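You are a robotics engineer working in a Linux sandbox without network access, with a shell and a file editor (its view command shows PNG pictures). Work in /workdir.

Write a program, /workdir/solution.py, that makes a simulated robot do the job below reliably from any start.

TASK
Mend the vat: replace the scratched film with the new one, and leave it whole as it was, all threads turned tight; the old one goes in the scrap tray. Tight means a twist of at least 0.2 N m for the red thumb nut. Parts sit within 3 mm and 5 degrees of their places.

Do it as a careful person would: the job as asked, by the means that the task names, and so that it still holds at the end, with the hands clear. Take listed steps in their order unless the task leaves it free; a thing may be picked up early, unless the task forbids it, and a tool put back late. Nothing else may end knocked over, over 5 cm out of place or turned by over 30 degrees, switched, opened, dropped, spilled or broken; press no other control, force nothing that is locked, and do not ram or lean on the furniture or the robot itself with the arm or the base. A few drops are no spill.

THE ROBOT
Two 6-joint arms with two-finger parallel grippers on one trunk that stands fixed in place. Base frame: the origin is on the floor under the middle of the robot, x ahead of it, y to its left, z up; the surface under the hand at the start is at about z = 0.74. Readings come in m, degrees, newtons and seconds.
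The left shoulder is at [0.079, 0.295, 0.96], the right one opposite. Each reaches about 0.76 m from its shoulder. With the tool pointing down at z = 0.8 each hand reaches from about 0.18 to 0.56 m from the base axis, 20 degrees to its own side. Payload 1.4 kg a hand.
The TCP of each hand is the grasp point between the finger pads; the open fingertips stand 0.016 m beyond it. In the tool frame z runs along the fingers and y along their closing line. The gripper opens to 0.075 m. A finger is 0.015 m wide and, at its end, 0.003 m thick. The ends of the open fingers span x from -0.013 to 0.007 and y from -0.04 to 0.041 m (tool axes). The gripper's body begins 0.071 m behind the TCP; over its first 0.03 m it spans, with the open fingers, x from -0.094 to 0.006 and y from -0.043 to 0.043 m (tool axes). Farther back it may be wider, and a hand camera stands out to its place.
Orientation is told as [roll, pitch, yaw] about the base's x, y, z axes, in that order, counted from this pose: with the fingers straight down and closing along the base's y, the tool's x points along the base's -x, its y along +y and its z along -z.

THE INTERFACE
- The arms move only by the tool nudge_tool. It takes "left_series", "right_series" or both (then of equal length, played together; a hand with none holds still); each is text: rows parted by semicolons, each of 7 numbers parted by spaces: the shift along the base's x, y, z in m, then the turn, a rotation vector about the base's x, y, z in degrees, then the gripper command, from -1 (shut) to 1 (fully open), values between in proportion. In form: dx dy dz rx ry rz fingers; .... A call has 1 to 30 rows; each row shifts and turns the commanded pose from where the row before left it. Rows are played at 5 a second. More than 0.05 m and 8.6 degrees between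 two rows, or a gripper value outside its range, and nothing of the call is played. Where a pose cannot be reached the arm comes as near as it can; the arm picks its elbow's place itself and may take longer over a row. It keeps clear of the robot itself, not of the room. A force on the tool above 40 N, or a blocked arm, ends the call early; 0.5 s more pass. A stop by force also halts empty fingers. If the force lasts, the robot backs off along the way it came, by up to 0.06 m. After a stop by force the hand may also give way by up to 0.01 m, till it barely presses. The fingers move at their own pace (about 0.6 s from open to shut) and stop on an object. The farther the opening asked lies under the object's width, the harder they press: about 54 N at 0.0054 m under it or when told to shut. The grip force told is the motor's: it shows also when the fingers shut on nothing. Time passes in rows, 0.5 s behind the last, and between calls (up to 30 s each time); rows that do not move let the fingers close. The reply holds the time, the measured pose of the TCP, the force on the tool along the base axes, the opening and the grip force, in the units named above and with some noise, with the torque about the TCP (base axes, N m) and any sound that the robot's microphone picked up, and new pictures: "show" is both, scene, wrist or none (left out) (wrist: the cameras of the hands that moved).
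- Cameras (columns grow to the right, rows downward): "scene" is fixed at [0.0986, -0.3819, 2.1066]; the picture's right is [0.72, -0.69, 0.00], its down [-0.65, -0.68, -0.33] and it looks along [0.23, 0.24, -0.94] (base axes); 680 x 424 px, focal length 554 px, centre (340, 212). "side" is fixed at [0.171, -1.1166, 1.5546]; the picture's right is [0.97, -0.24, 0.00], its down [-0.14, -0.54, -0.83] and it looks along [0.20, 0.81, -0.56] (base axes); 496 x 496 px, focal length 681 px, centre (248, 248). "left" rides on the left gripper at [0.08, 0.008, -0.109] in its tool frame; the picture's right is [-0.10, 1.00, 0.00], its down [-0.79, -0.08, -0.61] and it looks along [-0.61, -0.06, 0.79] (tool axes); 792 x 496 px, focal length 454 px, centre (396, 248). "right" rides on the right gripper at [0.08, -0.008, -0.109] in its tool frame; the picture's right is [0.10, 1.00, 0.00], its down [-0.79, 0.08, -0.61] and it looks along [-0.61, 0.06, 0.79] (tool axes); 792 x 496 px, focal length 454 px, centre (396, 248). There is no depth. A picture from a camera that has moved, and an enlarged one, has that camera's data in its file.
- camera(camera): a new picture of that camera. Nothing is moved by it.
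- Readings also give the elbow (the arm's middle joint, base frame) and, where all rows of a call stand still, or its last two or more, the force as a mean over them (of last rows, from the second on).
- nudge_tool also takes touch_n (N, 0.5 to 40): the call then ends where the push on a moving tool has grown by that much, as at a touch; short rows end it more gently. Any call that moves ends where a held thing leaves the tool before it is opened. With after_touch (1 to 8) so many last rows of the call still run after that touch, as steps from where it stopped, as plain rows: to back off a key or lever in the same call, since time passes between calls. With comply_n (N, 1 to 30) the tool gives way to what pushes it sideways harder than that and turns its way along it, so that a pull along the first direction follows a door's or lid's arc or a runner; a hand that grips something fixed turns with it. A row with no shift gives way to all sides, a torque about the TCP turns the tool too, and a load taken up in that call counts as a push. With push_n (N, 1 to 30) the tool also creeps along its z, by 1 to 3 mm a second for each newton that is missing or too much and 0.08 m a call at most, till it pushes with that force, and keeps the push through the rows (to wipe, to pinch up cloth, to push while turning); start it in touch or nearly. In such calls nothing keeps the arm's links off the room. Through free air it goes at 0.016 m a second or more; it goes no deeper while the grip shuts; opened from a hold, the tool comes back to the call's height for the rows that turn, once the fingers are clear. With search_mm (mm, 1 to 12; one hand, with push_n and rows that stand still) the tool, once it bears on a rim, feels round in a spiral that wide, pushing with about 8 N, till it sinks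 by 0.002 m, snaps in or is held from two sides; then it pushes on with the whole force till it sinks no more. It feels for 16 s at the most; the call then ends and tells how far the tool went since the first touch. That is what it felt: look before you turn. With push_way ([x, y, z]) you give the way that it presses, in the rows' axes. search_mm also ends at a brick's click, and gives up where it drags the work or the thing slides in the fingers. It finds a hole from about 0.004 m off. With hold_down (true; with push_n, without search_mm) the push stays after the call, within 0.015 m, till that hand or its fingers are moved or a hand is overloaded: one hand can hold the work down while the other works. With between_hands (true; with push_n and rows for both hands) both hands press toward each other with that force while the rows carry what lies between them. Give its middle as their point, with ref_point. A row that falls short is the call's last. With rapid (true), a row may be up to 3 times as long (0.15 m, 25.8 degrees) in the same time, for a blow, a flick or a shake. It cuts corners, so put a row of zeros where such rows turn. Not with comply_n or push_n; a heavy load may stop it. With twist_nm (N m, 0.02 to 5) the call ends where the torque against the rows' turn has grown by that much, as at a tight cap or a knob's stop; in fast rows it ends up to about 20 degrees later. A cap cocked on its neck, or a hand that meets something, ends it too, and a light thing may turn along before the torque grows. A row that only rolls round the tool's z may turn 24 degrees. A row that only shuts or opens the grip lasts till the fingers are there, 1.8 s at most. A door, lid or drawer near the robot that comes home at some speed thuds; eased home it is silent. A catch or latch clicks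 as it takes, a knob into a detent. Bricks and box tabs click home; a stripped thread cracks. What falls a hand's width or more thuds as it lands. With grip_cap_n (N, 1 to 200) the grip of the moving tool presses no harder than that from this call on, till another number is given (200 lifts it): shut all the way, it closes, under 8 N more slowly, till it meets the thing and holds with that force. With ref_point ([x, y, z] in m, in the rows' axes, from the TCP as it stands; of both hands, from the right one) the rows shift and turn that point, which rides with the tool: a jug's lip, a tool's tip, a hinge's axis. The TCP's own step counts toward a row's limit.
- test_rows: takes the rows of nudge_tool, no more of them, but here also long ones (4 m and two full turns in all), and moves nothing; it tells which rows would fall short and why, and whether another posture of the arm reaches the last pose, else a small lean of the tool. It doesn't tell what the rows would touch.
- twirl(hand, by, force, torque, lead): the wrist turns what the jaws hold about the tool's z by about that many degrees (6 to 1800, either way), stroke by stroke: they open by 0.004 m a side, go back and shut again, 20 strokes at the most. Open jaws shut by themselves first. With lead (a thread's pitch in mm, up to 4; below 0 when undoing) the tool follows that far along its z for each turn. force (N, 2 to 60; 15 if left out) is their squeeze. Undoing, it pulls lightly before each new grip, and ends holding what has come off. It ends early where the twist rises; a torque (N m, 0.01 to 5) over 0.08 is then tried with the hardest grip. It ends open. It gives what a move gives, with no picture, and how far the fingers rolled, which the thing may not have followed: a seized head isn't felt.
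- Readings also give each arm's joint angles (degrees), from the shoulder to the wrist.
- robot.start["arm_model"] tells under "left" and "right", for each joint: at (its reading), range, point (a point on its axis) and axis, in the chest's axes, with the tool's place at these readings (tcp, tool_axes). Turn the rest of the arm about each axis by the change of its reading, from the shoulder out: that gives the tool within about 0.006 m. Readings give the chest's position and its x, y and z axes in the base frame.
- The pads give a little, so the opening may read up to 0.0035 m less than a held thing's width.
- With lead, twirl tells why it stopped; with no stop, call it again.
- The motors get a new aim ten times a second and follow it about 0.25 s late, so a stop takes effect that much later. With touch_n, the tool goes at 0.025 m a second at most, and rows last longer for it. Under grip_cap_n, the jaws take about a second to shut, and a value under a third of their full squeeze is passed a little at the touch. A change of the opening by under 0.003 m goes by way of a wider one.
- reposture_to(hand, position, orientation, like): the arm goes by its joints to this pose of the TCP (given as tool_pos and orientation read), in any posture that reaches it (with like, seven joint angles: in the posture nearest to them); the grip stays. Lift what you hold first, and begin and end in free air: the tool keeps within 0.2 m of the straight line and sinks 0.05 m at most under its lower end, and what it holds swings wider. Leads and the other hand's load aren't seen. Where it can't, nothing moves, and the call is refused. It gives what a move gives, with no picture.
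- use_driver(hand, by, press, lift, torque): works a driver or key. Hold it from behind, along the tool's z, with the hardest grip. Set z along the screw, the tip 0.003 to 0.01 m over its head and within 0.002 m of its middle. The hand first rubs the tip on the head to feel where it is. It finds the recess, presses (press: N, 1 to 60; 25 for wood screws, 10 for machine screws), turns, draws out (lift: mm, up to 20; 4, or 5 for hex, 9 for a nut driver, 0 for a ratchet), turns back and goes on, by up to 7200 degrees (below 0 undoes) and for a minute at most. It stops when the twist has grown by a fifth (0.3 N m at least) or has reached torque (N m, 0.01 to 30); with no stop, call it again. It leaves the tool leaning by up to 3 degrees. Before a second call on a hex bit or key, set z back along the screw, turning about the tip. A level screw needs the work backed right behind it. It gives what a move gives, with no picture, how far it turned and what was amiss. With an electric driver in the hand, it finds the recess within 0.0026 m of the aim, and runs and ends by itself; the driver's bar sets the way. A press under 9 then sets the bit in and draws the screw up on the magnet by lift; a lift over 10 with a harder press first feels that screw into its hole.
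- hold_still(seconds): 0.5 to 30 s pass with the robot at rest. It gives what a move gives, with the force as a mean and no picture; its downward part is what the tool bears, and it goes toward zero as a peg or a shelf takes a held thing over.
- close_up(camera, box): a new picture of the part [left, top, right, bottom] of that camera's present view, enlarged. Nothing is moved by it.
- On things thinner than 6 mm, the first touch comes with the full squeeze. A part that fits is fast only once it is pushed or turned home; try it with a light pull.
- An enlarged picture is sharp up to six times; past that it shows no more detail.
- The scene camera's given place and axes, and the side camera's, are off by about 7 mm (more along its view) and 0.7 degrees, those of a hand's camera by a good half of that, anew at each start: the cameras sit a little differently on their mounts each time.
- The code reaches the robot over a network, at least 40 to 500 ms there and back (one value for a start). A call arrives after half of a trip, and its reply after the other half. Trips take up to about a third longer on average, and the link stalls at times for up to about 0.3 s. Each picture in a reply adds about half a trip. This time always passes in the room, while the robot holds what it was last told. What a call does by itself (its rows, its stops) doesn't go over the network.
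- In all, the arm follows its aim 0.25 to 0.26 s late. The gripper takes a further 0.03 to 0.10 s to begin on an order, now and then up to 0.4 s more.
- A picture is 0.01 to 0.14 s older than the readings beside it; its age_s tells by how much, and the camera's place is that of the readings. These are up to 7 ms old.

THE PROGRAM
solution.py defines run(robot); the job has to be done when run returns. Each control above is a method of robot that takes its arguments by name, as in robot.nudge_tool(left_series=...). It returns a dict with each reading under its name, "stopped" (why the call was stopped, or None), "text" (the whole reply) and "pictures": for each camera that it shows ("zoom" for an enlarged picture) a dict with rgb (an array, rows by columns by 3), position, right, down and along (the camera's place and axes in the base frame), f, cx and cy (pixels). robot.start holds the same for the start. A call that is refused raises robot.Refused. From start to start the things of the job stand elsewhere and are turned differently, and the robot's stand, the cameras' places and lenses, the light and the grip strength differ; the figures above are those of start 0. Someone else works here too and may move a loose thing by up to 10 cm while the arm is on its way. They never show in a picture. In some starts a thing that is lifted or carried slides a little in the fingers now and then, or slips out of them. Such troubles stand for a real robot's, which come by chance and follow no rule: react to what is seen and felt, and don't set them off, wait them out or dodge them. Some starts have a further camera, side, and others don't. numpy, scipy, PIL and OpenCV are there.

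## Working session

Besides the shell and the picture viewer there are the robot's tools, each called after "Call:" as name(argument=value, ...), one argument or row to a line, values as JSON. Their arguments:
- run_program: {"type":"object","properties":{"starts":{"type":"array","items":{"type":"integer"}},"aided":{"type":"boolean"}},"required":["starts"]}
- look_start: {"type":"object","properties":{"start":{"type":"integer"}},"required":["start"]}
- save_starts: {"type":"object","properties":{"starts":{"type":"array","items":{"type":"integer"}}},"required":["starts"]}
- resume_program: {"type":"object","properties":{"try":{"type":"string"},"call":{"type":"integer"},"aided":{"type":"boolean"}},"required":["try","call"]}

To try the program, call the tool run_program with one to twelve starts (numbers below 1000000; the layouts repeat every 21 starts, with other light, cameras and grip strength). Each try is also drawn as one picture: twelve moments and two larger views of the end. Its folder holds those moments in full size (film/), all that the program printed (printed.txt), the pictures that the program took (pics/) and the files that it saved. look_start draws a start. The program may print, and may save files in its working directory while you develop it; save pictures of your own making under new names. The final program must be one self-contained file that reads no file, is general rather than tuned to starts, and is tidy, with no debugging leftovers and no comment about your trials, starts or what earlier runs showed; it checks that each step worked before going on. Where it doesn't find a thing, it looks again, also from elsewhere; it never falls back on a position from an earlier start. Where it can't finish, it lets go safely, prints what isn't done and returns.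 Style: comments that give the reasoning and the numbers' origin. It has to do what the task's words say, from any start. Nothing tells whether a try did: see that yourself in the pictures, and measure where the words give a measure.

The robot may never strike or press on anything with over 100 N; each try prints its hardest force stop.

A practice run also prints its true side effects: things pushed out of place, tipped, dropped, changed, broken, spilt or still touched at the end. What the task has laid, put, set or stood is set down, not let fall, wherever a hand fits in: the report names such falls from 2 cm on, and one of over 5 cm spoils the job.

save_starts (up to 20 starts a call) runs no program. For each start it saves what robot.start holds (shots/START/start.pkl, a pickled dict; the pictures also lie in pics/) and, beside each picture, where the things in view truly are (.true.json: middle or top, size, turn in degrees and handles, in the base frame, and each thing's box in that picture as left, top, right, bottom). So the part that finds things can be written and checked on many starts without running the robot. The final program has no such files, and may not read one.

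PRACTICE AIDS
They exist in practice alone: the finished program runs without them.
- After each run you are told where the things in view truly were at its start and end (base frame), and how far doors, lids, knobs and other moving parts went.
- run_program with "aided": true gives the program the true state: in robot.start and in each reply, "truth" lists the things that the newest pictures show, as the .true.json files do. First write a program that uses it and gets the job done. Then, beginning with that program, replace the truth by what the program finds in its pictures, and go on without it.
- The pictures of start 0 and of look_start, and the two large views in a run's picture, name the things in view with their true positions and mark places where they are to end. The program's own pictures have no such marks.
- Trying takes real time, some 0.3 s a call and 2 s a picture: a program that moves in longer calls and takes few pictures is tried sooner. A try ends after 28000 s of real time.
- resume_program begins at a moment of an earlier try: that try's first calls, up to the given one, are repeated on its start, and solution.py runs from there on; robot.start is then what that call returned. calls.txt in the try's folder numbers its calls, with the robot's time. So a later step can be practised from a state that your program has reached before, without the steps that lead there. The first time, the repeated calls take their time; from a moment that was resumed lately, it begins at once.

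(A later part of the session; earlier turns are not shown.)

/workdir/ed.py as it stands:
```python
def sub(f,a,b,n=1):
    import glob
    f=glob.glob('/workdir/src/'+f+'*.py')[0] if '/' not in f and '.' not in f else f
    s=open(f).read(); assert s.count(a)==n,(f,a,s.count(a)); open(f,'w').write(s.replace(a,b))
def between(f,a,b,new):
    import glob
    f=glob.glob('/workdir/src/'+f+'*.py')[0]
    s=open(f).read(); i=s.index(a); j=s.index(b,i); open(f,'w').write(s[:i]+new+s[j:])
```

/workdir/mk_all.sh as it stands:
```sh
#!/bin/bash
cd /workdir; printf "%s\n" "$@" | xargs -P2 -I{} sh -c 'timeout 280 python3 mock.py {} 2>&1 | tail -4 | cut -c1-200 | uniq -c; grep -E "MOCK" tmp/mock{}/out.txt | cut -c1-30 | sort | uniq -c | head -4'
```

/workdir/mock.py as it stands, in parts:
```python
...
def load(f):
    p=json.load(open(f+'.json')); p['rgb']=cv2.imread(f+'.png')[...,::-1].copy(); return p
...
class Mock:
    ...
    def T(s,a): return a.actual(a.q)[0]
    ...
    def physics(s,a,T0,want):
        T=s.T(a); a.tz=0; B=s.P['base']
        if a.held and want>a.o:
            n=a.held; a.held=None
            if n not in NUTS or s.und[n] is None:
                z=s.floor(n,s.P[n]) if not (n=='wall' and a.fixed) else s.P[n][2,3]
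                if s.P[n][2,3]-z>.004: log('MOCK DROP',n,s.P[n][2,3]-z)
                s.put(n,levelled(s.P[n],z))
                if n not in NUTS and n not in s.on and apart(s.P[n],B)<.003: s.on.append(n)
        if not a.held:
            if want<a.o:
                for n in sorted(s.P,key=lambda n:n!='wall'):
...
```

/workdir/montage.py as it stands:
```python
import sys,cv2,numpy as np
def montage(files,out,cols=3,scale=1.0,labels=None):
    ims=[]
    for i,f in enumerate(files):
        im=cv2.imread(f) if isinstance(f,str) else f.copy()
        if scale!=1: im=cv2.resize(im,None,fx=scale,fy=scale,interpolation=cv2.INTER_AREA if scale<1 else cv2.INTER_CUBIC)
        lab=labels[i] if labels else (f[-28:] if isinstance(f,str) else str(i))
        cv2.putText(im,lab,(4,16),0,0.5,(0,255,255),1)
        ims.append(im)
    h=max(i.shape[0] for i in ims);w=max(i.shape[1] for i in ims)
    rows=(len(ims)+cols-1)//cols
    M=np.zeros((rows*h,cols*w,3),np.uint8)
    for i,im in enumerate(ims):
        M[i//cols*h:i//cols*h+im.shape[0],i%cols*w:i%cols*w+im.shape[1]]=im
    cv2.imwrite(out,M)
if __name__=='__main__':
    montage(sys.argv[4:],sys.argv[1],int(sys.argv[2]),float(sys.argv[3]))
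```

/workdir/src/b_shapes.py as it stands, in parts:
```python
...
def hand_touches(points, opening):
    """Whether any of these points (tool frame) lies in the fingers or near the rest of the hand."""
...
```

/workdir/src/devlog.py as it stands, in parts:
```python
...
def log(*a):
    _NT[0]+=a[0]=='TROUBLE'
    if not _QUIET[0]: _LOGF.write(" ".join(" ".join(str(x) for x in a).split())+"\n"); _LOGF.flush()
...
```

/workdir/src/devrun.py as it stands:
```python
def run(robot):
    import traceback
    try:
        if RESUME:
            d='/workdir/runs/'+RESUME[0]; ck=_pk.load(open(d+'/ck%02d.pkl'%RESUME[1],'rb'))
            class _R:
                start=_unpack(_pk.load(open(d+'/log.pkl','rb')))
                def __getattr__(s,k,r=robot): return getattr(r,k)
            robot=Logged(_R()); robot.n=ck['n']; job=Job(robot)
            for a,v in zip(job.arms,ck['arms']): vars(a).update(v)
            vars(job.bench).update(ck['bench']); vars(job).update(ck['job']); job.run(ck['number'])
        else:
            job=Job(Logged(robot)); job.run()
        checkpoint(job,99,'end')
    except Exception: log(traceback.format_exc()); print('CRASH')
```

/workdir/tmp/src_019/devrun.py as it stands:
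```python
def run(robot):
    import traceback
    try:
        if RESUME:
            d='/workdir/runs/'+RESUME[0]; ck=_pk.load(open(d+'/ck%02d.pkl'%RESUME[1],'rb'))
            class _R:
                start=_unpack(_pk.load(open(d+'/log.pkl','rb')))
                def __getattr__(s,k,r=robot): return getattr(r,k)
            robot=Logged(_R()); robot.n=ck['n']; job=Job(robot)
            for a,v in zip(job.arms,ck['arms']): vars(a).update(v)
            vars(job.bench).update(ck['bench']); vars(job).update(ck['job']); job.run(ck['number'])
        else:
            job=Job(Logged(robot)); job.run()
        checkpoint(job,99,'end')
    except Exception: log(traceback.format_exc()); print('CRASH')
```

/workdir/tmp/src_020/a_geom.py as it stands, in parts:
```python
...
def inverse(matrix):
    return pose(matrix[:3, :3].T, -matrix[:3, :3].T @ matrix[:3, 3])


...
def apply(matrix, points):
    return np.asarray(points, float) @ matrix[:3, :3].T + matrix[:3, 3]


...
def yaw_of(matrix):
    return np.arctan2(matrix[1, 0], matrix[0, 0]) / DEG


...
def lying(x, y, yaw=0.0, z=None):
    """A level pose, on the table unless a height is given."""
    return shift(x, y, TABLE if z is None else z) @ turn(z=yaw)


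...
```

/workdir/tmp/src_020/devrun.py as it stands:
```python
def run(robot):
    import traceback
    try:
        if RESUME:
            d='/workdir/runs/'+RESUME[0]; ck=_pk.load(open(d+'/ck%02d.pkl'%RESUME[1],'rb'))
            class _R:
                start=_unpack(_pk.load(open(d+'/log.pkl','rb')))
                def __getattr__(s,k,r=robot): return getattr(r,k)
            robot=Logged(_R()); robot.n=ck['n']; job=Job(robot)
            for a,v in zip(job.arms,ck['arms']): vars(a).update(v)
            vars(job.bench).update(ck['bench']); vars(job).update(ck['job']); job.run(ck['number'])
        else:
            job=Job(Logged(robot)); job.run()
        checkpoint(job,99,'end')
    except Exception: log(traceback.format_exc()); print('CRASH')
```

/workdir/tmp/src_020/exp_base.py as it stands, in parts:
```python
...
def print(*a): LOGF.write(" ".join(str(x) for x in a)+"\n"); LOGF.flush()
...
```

```bash
cd /workdir && python3 - <<'E'
from ed import *
sub('mock.py',"""        T=s.T(a); a.tz=0; B=s.P['base']
""","""        T=s.T(a); a.tz=0; B=s.P['base']
        if LEAF is not None and hand_touches(apply(inverse(T),LEAF),a.o): log('MOCK LEAFLET')
""")
sub('mock.py',"COL=np","""LEAF=None
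for _d in sorted(glob.glob('/workdir/runs/0[12]*_start*/log.pkl'))[::-1]:
    if int(_d.split('start')[1].split('/')[0])%21==S%21 and LEAF is None and _d.split('/')[3][:3] in('019','020'):
        _f=open(_d,'rb')
        for _i in range(30):
            try: _r=pickle.load(_f)
            except EOFError: break
            for _t in (_r[3] if _i else _r).get('truth',[]):
                if 'leaflet' in _t['name']: LEAF=apply(lying(*_t['centre'][:2],_t['yaw']),[(x,-.0965-.015+.134*u,.265*u) for x in np.linspace(-.225,.225,60) for u in np.linspace(0,1,40)])
COL=np""")
E
sed -i 's/grep -E "MOCK" tmp/grep -E "MOCK [^N]" tmp/' mk_all.sh; (nohup ./mk_all.sh 10 1 5 15 14 6 0 2 3 4 7 8 9 11 12 16 17 18 19 20 > tmp/mockall.txt 2>&1 &) ; sleep 570; cat tmp/mockall.txt | grep -v "is mended" | cut -c1-60,150- | head -40
```

```text
      2 Could not put the old film in the tray this time: no
      1 Not done: put the old film in the tray; put on the nt; run the left nut down; screw the right nut tight; screw 
      1 1 t 523 cpu 48 tests 27 ['base', 'old film'] {'left 
      1 10 t 1098 cpu 68 tests 41 ['base', 'new film', 'ringhome [-7. 10. -0.] tray 5
      1 MOCK DRAG wall [ 4.35 -3.75 -0
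      1 5 t 1108 cpu 64 tests 38 ['base', 'new film', 'ring'home [-17.  -3.   0.] tray 4
      1 15 t 1085 cpu 59 tests 40 ['base', 'new film', 'ringhome [-0.  0.  0.] tray 0
      1 14 t 1063 cpu 60 tests 41 ['base', 'new film', 'ringhome [ 0. -0.  0.] tray 20
      1 6 t 1097 cpu 63 tests 36 ['base', 'new film', 'ring'.] tray 0
      1 0 t 1090 cpu 67 tests 36 ['base', 'new film', 'ring'ome [-33.  14.   0.] tray 1
      1 2 t 1108 cpu 65 tests 36 ['base', 'new film', 'ring'ome [-15.   5.   0.] tray 1
      1 3 t 1089 cpu 65 tests 36 ['base', 'new film', 'ring'758045249195e-05)} home [-14.  -2.   0.] tray 1
      1 4 t 1102 cpu 66 tests 36 ['base', 'new film', 'ring'ome [-23.   4.   1.] tray 1
      1 7 t 1094 cpu 66 tests 36 ['base', 'new film', 'ring'.] tray 1
      1 8 t 1241 cpu 74 tests 53 ['base', 'new film', 'ring'ome [-14.  -3.   0.] tray 2
      1 9 t 1092 cpu 61 tests 40 ['base', 'new film', 'ring'tray 1
      1 MOCK DRAG old film [ 3.54 4.78
      1 11 t 1103 cpu 62 tests 36 ['base', 'new film', 'ring0.] tray 1
      1 12 t 1092 cpu 66 tests 36 ['base', 'new film', 'ring home [-23.  10.   0.] tray 1
      1 16 t 1104 cpu 68 tests 36 ['base', 'new film', 'ring home [-23.  10.   0.] tray 1
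```

```bash
cd /workdir && sed -n '/STEP 9/,/STEP 10/p' tmp/mock1/out.txt | cut -c1-140 | head -5; grep -E "move vat" tmp/mock1/out.txt;  sed -n '/STEP 9/,/STEP 10/p' tmp/mock14/out.txt | cut -c1-140 | grep -v NEAR| head -14; grep -B3 TROUBLE tmp/mock8/out.txt | cut -c1-140 | head; python3 - <<'E'
exec(open('/workdir/dev.py').read())
ck=pickle.load(open('tmp/mock1/ck09.pkl','rb'))
for k,p in ck['bench']['places'].items(): print(k,p[:3,3]*1000,round(yaw_of(p)))
E
```

```text
== STEP 9 put the old film in the tray call 274 t 515.9 real 37
dz 3
confirm 277 tray 0.93 514 [ 679.93 -127.96 740. ] -54.0 0.5
TROUBLE put the old film in the tray no grip takes the old film to its place
dz 0
move vat left [435. -30.] -90.0
== STEP 9 put the old film in the tray call 262 t 491.9 real 34
dz 2
confirm 265 tray 0.9 372 [ 372.04 -194.9 740. ] -69.1 0.3
see 269 base 0.88 329 [ 0.18 1.35 -0.06 -0. 0. -0.18]
settle 0 [ 0.42 0.13 -0.32 0.04 -0.04 -0.09] trim [0. 0. 0. 0. 0. 0.]
272 510.0 l took old film miss [ 0.1 0.1 -0.2 0.1 0.1 -0.1] F [0, 0, 0] tz 0 o 0.0116
273 513.3 l moved old film miss [ 0.5 -0.1 0.3 0. -0.1 -0.1] F [0, 0, 0] tz 0 o 0.0116
274 519.4 l moved old film miss [-0.5 0.2 -0.8 0.2 -0. -0.1] F [0, 0, 0] tz 0 o 0.0116
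load 276 old film 0.86 0.86 266 [ 0.25 -0.01 0.16 -0.05 0.05 -0.01]
see 276 tray 0.64 53 [-7.12 19.57 0. -0. 0. 0.03]
277 523.6 l moved old film miss [-0.3 -0.4 0.1 0. -0. 0.1] F [0, 0, 0] tz 0 o 0.0116
see 282 old film 0.49 338 [-4.14 8.08 -0.06 0.01 0. 0.02]
== STEP 10 put on the new film call 282 t 529.1 real 36
base [418.84 -17.52 740.  ] -90
old film [418.84 -17.52 750.  ] -90
ring [478.23 224.64 768.  ] -75
wall [477.86 224.76 740.  ] -75
left nut [300.3   14.29 740.  ] 10
right nut [ 450.11 -166.07  740.  ] -41
tray [ 679.93 -127.96  740.  ] -54
new film [249.05 181.03 740.  ] -34
```

```bash
cd /workdir; ls; wc -l src/*; cat mk.sh
```

```text
__pycache__
dev.py
ed.py
mk.sh
mk_all.sh
mock.py
montage.py
pics
runs
shots
solution.py
src
start0
tmp
   119 src/a_geom.py
   223 src/b_shapes.py
   219 src/c_vision.py
   312 src/d_arm.py
    54 src/devlog.py
    15 src/devrun.py
   279 src/e_bench.py
    45 src/exp_base.py
   215 src/f_eyes.py
   580 src/g_job.py
    42 src/kin0.py
   109 src/vis0.py
  2212 total
#!/bin/bash
# build the development version: [CAP=seconds,troubles] ./mk.sh [run_folder step]
cd /workdir; (cat src/[a-z]_*.py src/devlog.py src/devrun.py; echo "CAP=[${CAP:-3600,5}]"; if [ -n "$1" ]; then echo "RESUME=('$1',$2)"; else echo "RESUME=None"; fi) > solution.py; python3 -m py_compile solution.py
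```

```bash
cd /workdir; cat src/a_*.py src/b_*.py
```

```text
import contextlib
import functools
import itertools

import cv2
import numpy as np
from scipy.spatial.transform import Rotation

# ----------------------------------------------------------------------------
# Poses are 4 x 4 matrices; lengths are metres, named angles degrees.
# ----------------------------------------------------------------------------

MM = 0.001
DEG = np.pi / 180
norm = np.linalg.norm


def pose(axes=None, at=(0, 0, 0)):
    matrix = np.eye(4)
    if axes is not None:
        matrix[:3, :3] = axes
    matrix[:3, 3] = at
    return matrix


def shift(x=0.0, y=0.0, z=0.0):
    return pose(at=(x, y, z))


def turn(x=0.0, y=0.0, z=0.0):
    return stepped(np.array([0, 0, 0, x, y, z]) * DEG)


def stepped(step):
    """The pose made by a shift and a rotation vector (six numbers)."""
    return pose(cv2.Rodrigues(np.asarray(step[3:], float))[0], step[:3])


def rotation_vector(axes):
    return cv2.Rodrigues(np.ascontiguousarray(axes[:3, :3]))[0].ravel()


def as_step(matrix):
    return np.r_[matrix[:3, 3], rotation_vector(matrix)]


def inverse(matrix):
    return pose(matrix[:3, :3].T, -matrix[:3, :3].T @ matrix[:3, 3])


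def difference(goal, start):
    """Shift and rotation vector from one pose to another, in base axes."""
    return np.r_[goal[:3, 3] - start[:3, 3], rotation_vector(goal[:3, :3] @ start[:3, :3].T)]


def advanced(start, step):
    """The counterpart of difference()."""
    return pose(stepped(step)[:3, :3] @ start[:3, :3], start[:3, 3] + step[:3])


def apply(matrix, points):
    return np.asarray(points, float) @ matrix[:3, :3].T + matrix[:3, 3]


def from_axes(x_axis, y_axis, z_axis, at):
    return pose(Rotation.from_matrix(np.c_[x_axis, y_axis, z_axis]).as_matrix(), at)


def yaw_of(matrix):
    return np.arctan2(matrix[1, 0], matrix[0, 0]) / DEG


def tilt_of(matrix):
    return np.arccos(np.clip(matrix[2, 2], -1, 1)) / DEG


def lying(x, y, yaw=0.0, z=None):
    """A level pose, on the table unless a height is given."""
    return shift(x, y, TABLE if z is None else z) @ turn(z=yaw)


def levelled(matrix, z=None):
    return lying(matrix[0, 3], matrix[1, 3], yaw_of(matrix), z)


def slid(matrix, goal):
    """A pose moved level to where another one is, keeping its own height and tilt."""
    return advanced(matrix, difference(goal, matrix) * (1, 1, 0, 0, 0, 1))


def raised(matrix, z):
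    """A pose moved straight up to a height, unless it is higher already."""
    return shift(z=max(0.0, z - matrix[2, 3])) @ matrix


def apart(first, second):
    """The level distance between two poses."""
    return norm(first[:2, 3] - second[:2, 3])


def line(start, goal, stride, swing=7.0):
    """Poses from one to another, at most a stride and a swing (degrees) apart."""
    step = difference(goal, start)
    count = int(np.ceil(max(norm(step[:3]) / stride, norm(step[3:]) / (swing * DEG), 1e-6)))
    return [advanced(start, step * (number + 1) / count) for number in range(count)]


def lines(start, goals, stride, swing=7.0):
    return [place for ends in zip([start, *goals], goals) for place in line(*ends, stride, swing)]


def wrapped(angle, period=360.0):
    return (angle + period / 2) % period - period / 2


def ramp(value, low, high):
    return np.clip((value - low) / (high - low), 0, 1)


# ----------------------------------------------------------------------------
# Shapes. Sizes are measured in enlarged pictures. A part's origin is the middle
# of its underside, its x runs through both holes.
# ----------------------------------------------------------------------------

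TABLE = 0.74
HALF_LENGTH, HALF_WIDTH, BAR = 84.8 * MM, 59.8 * MM, 11.6 * MM
TAB_END, TAB_HALF = 117.8 * MM, 13.7 * MM
STUD_X, STUD_RADIUS, STUD_TOP, HOLE_RADIUS = 102 * MM, 3 * MM, 67 * MM, 4 * MM
PLATE, WALL, WALL_TAB, WALL_BAR, BEVEL = 10 * MM, 28 * MM, 8 * MM, 9.7 * MM, 2 * MM
NUT_RADIUS, NUT_HEIGHT, NUT_COLLAR = 13.25 * MM, 15 * MM, 4 * MM
TRAY_HALF, TRAY_HEIGHT, TRAY_FLOOR, TRAY_CORNER = (140 * MM, 85 * MM), 25 * MM, 4 * MM, 10 * MM
TIP = 15 * MM  # the fingertips stand this far beyond the TCP

# How a surface looks. The sides of steel mirror the table, so they count as PLAIN
# like the wood; nothing is concluded from edges that border on UNSURE.
PLAIN, DARK, BLUE, RED, STEEL, UNSURE = range(6)


def rectangle(half_x, half_y):
    return np.array([(half_x, half_y), (-half_x, half_y), (-half_x, -half_y), (half_x, -half_y)])


def circle(radius, x=0.0, corners=20):
    angle = np.arange(corners) * 2 * np.pi / corners
    return np.c_[x + radius * np.cos(angle), radius * np.sin(angle)]


def at_height(outline, *heights):
    return np.vstack([np.c_[outline, np.full(len(outline), z)] for z in heights])


def box_corners(low, high):
    return np.array(list(itertools.product(*zip(low, high))))


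class Shape:
    """What is needed to draw a thing and to find its edges in a picture."""

    def __init__(self, height, width=0.0):
        self.height = height
        self.width = width             # where the fingers take it
        self.solids = []               # (corners of a convex piece, look), in drawing order
        self.faces = []                # (corners, look, 1 or -1): these show from above or from below only
        self.boxes = []                # (low, high): where the thing hides its own edges
        self.rounds = []               # (x, radius, bottom, top) of upright cylinders
        self.edges = np.zeros((0, 6))  # points along the edges, with their directions

    def add_line(self, corners, closed=False, spacing=2.5 * MM):
        corners = np.asarray(corners, float)
        ends = np.roll(corners, -1, 0) if closed else corners[1:]
        for start, end in zip(corners, ends):
            self.edges = np.vstack([self.edges, edge_points(start, end, spacing)])

    def add_cylinder(self, x, radius, bottom, top, look, corners=20):
        self.solids.append((at_height(circle(radius, x), bottom, top), look))
        self.rounds.append((x, radius, bottom, top))
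        self.add_line(at_height(circle(radius, x, corners), top), closed=True)

    @property
    def half(self):
        return self.edges[:, :2].max(0)

    def seen_pieces(self, eye):
        return self.solids + [(corners, look) for corners, look, up in self.faces if up * (eye[2] - corners[0, 2]) > 0]

    def seen_edges(self, eye):
        """The edge points that the thing itself leaves in sight of an eye."""
        points = [self.edges]
        for x, radius, bottom, top in self.rounds:
            bearing = np.arctan2(eye[1], eye[0] - x)
            spread = np.arccos(min(1.0, radius / np.hypot(eye[0] - x, eye[1])))
            for angle in (bearing - spread, bearing + spread):
                side = [(x + radius * np.cos(angle), radius * np.sin(angle))]
                points.append(edge_points(*at_height(side, bottom, top), 1.5 * MM))
        points = np.vstack(points)
        if not self.boxes:
            return points
        low, high = np.array(self.boxes).transpose(1, 0, 2)
        ray = (eye - points[:, :3] + 1e-9)[:, None]
        first = (low + 0.2 * MM - points[:, None, :3]) / ray
        second = (high - 0.2 * MM - points[:, None, :3]) / ray
        enters, leaves = np.minimum(first, second).max(2), np.maximum(first, second).min(2)
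        return points[~(leaves > np.maximum(enters, 0)).any(1)]


def edge_points(start, end, spacing):
    length = norm(end - start)
    count = max(1, int(length / spacing))
    share = (np.arange(count)[:, None] + 0.5) / count
    return np.c_[start + share * (end - start), np.tile((end - start) / length, (count, 1))]


def frame_shape(height, tab, bar, side, top, bevel=0.0, sheet=False):
    """A rectangular frame with a holed tab at either end."""
    shape = Shape(height, bar)
    a, b = HALF_LENGTH, HALF_WIDTH
    quarter = np.array([(TAB_END, TAB_HALF), (a, TAB_HALF), (a, b)])
    half = np.vstack([quarter, quarter[::-1] * (-1, 1)])
    shape.add_line(at_height(np.vstack([half, -half]), height), closed=True)
    shape.add_line(at_height(rectangle(a, b), 0), closed=True)
    for widened, z in sorted({(0.0, 0.0), (0.0, height - bevel), (bevel, height)}):
        shape.add_line(at_height(rectangle(a - bar + widened, b - bar + widened), z), closed=True)
    if sheet:
        shape.solids.append((at_height(rectangle(a, b), 0), PLAIN))
    tops = []
    for sign in (1, -1):
        mirror = np.array([sign, sign, 1])
        ear = np.array([(a, TAB_HALF), (TAB_END, TAB_HALF), (TAB_END, -TAB_HALF), (a, -TAB_HALF)])
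        shape.add_line(at_height(ear * sign, height - tab))
        for corner, bottom in (((a, b), 0), ((a, -b), 0), (ear[1], height - tab), (ear[2], height - tab)):
            shape.add_line(at_height([corner], bottom, height) * mirror)
        for low, high, inset in (((-a, b - bar, 0), (a, b, height), (0, bevel, 0)),
                                 ((a - bar, -b, 0), (a, b, height), (bevel, 0, 0)),
                                 ((a - MM, -TAB_HALF, height - tab), (TAB_END, TAB_HALF, height), (0, 0, 0))):
            narrow = box_corners(np.add(low, inset), high) * mirror
            wide = box_corners(low, np.subtract(high, (0, 0, sum(inset)))) * mirror
            shape.solids.append((np.vstack([narrow, wide]), side))
            shape.boxes += [(corners.min(0), corners.max(0)) for corners in (narrow, wide)]
            tops.append((narrow[1::2], top))
        hole = at_height(circle(HOLE_RADIUS, sign * STUD_X), height)
        tops.append((hole, side))
        shape.add_line(hole, closed=True)
    shape.solids += tops
    return shape


def nut_shape():
    """A head on a narrow collar. The dark bore tells which way up it is."""
    shape = Shape(NUT_HEIGHT, 2 * NUT_RADIUS)
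    for radius, bottom, top in ((NUT_RADIUS / 2, 0, NUT_COLLAR), (NUT_RADIUS, NUT_COLLAR, NUT_HEIGHT)):
        corners = int(radius / (0.11 * MM))
        shape.add_cylinder(0, radius, bottom, top, RED, corners)
        shape.add_line(at_height(circle(radius, 0, corners), bottom), closed=True)
        shape.boxes.append(((-0.7 * radius, -0.7 * radius, bottom), (0.7 * radius, 0.7 * radius, top)))
    for z, up in ((0, -1), (NUT_HEIGHT, 1)):
        bore = at_height(circle(STUD_RADIUS, 0, 40), z)
        shape.faces.append((bore, DARK, up))
        shape.add_line(bore, closed=True)
    return shape


@functools.cache
def studs_shape(covered):
    """What stands out of the two studs above a stack of this height."""
    shape = Shape(STUD_TOP)
    for sign in (1, -1):
        shape.add_cylinder(sign * STUD_X, STUD_RADIUS, covered, STUD_TOP, UNSURE)
    return shape


def tray_shape():
    shape = Shape(TRAY_HEIGHT)
    arcs = circle(TRAY_CORNER, 0, 16)[np.add.outer([0, 4, 8, 12], range(5)) % 16]
    outline = (rectangle(*np.subtract(TRAY_HALF, TRAY_CORNER))[:, None] + arcs).reshape(-1, 2)
    shape.solids.append((at_height(outline, 0, TRAY_HEIGHT), RED))
    for z in (0, TRAY_HEIGHT):
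        shape.add_line(at_height(outline, z), closed=True)
    half = np.subtract(TRAY_HALF, 3 * MM)
    shape.boxes.append(((*-half, 0), (*half, TRAY_HEIGHT)))
    return shape


# A finger's cross sections in the tool frame, from the tip back, in mm:
# z, x of the edge that faces the camera, x of the sloping edge, inner face, outer face.
FINGER = np.array([(15, 6.3, -4.5, 0, 2.6), (1, 6.5, -17.1, 0, 5.1), (-12.1, 6.6, -29, 0.8, 7.5),
                   (-49.9, 6.6, -63.3, 3.2, 23.4), (-59, 6.6, -70, 3.2, 23.7)]) * MM


def hand_shape(opening):
    """The fingers and the gripper's body, in the tool frame."""
    shape = Shape(0)
    for sign in (1, -1):
        cuts = np.array([[(x, sign * (opening / 2 + y), z) for x in (front, back) for y in (inner, outer)]
                         for z, front, back, inner, outer in FINGER])
        shape.solids += [(np.vstack(pair), DARK) for pair in zip(cuts, cuts[1:])]
        shape.add_line(cuts[:-1, 1], spacing=MM)
        shape.add_line(cuts[:-1, 2], spacing=MM)
        shape.add_line(cuts[0, [1, 0, 2]], spacing=0.4 * MM)
    reach = opening / 2 + 0.026
    shape.solids.append((box_corners((-0.094, -reach, -0.1), (0.008, reach, -0.058)), UNSURE))
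    shape.solids.append((box_corners((-0.094, -0.046, -0.1), (0.008, 0.046, -0.068)), UNSURE))
    return shape


def hand_touches(points, opening):
    """Whether any of these points (tool frame) lies in the fingers or near the rest of the hand."""
    x, y, z = points[:, 0], abs(points[:, 1]), points[:, 2]
    front, back, inner, outer = (np.interp(-z, -FINGER[:, 0], FINGER[:, column]) for column in (1, 2, 3, 4))
    gap = 2 * MM
    fingers = ((-0.06 < z) & (z < TIP) & (back - gap < x) & (x < front + gap)
               & (inner - gap < y - opening / 2) & (y - opening / 2 < outer + gap))
    body = (-0.13 < z) & (z < -0.053) & (-0.1 < x) & (x < 0.012) & (y < 0.05)
    camera = (-0.15 < z) & (z < -0.088) & (0 < x) & (x < 0.108) & (y < 0.038)
    wrist = (-0.22 < z) & (z < -0.13) & (-0.11 < x) & (x < 0.02) & (y < 0.065)
    return bool((fingers | body | camera | wrist).any())


SHAPES = {
    "base": frame_shape(PLATE, PLATE, BAR, DARK, DARK),
    "old film": frame_shape(PLATE, PLATE, BAR, PLAIN, STEEL, sheet=True),  # worn milky
    "new film": frame_shape(PLATE, PLATE, BAR, PLAIN, STEEL),
    "ring": frame_shape(PLATE, PLATE, BAR, BLUE, BLUE),
    "wall": frame_shape(WALL, WALL_TAB, WALL_BAR, DARK, DARK, BEVEL),
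    "left nut": nut_shape(),
    "right nut": nut_shape(),
    "tray": tray_shape(),
}
NUTS = ("left nut", "right nut")
WEIGHTS = {"base": 2.1, "old film": 1.3, "new film": 1.3, "ring": 0.9, "wall": 2.15, **dict.fromkeys(NUTS, 0.1)}  # N

# Where each part sits on the base, whose x points to the robot's right.
SEATS = {
    "base": shift(),
    "old film": shift(z=PLATE),
    "new film": shift(z=PLATE),
    "ring": shift(z=2 * PLATE),
    "wall": shift(z=3 * PLATE),
    "left nut": shift(-STUD_X, 0, 3 * PLATE + WALL),
    "right nut": shift(STUD_X, 0, 3 * PLATE + WALL),
}
```

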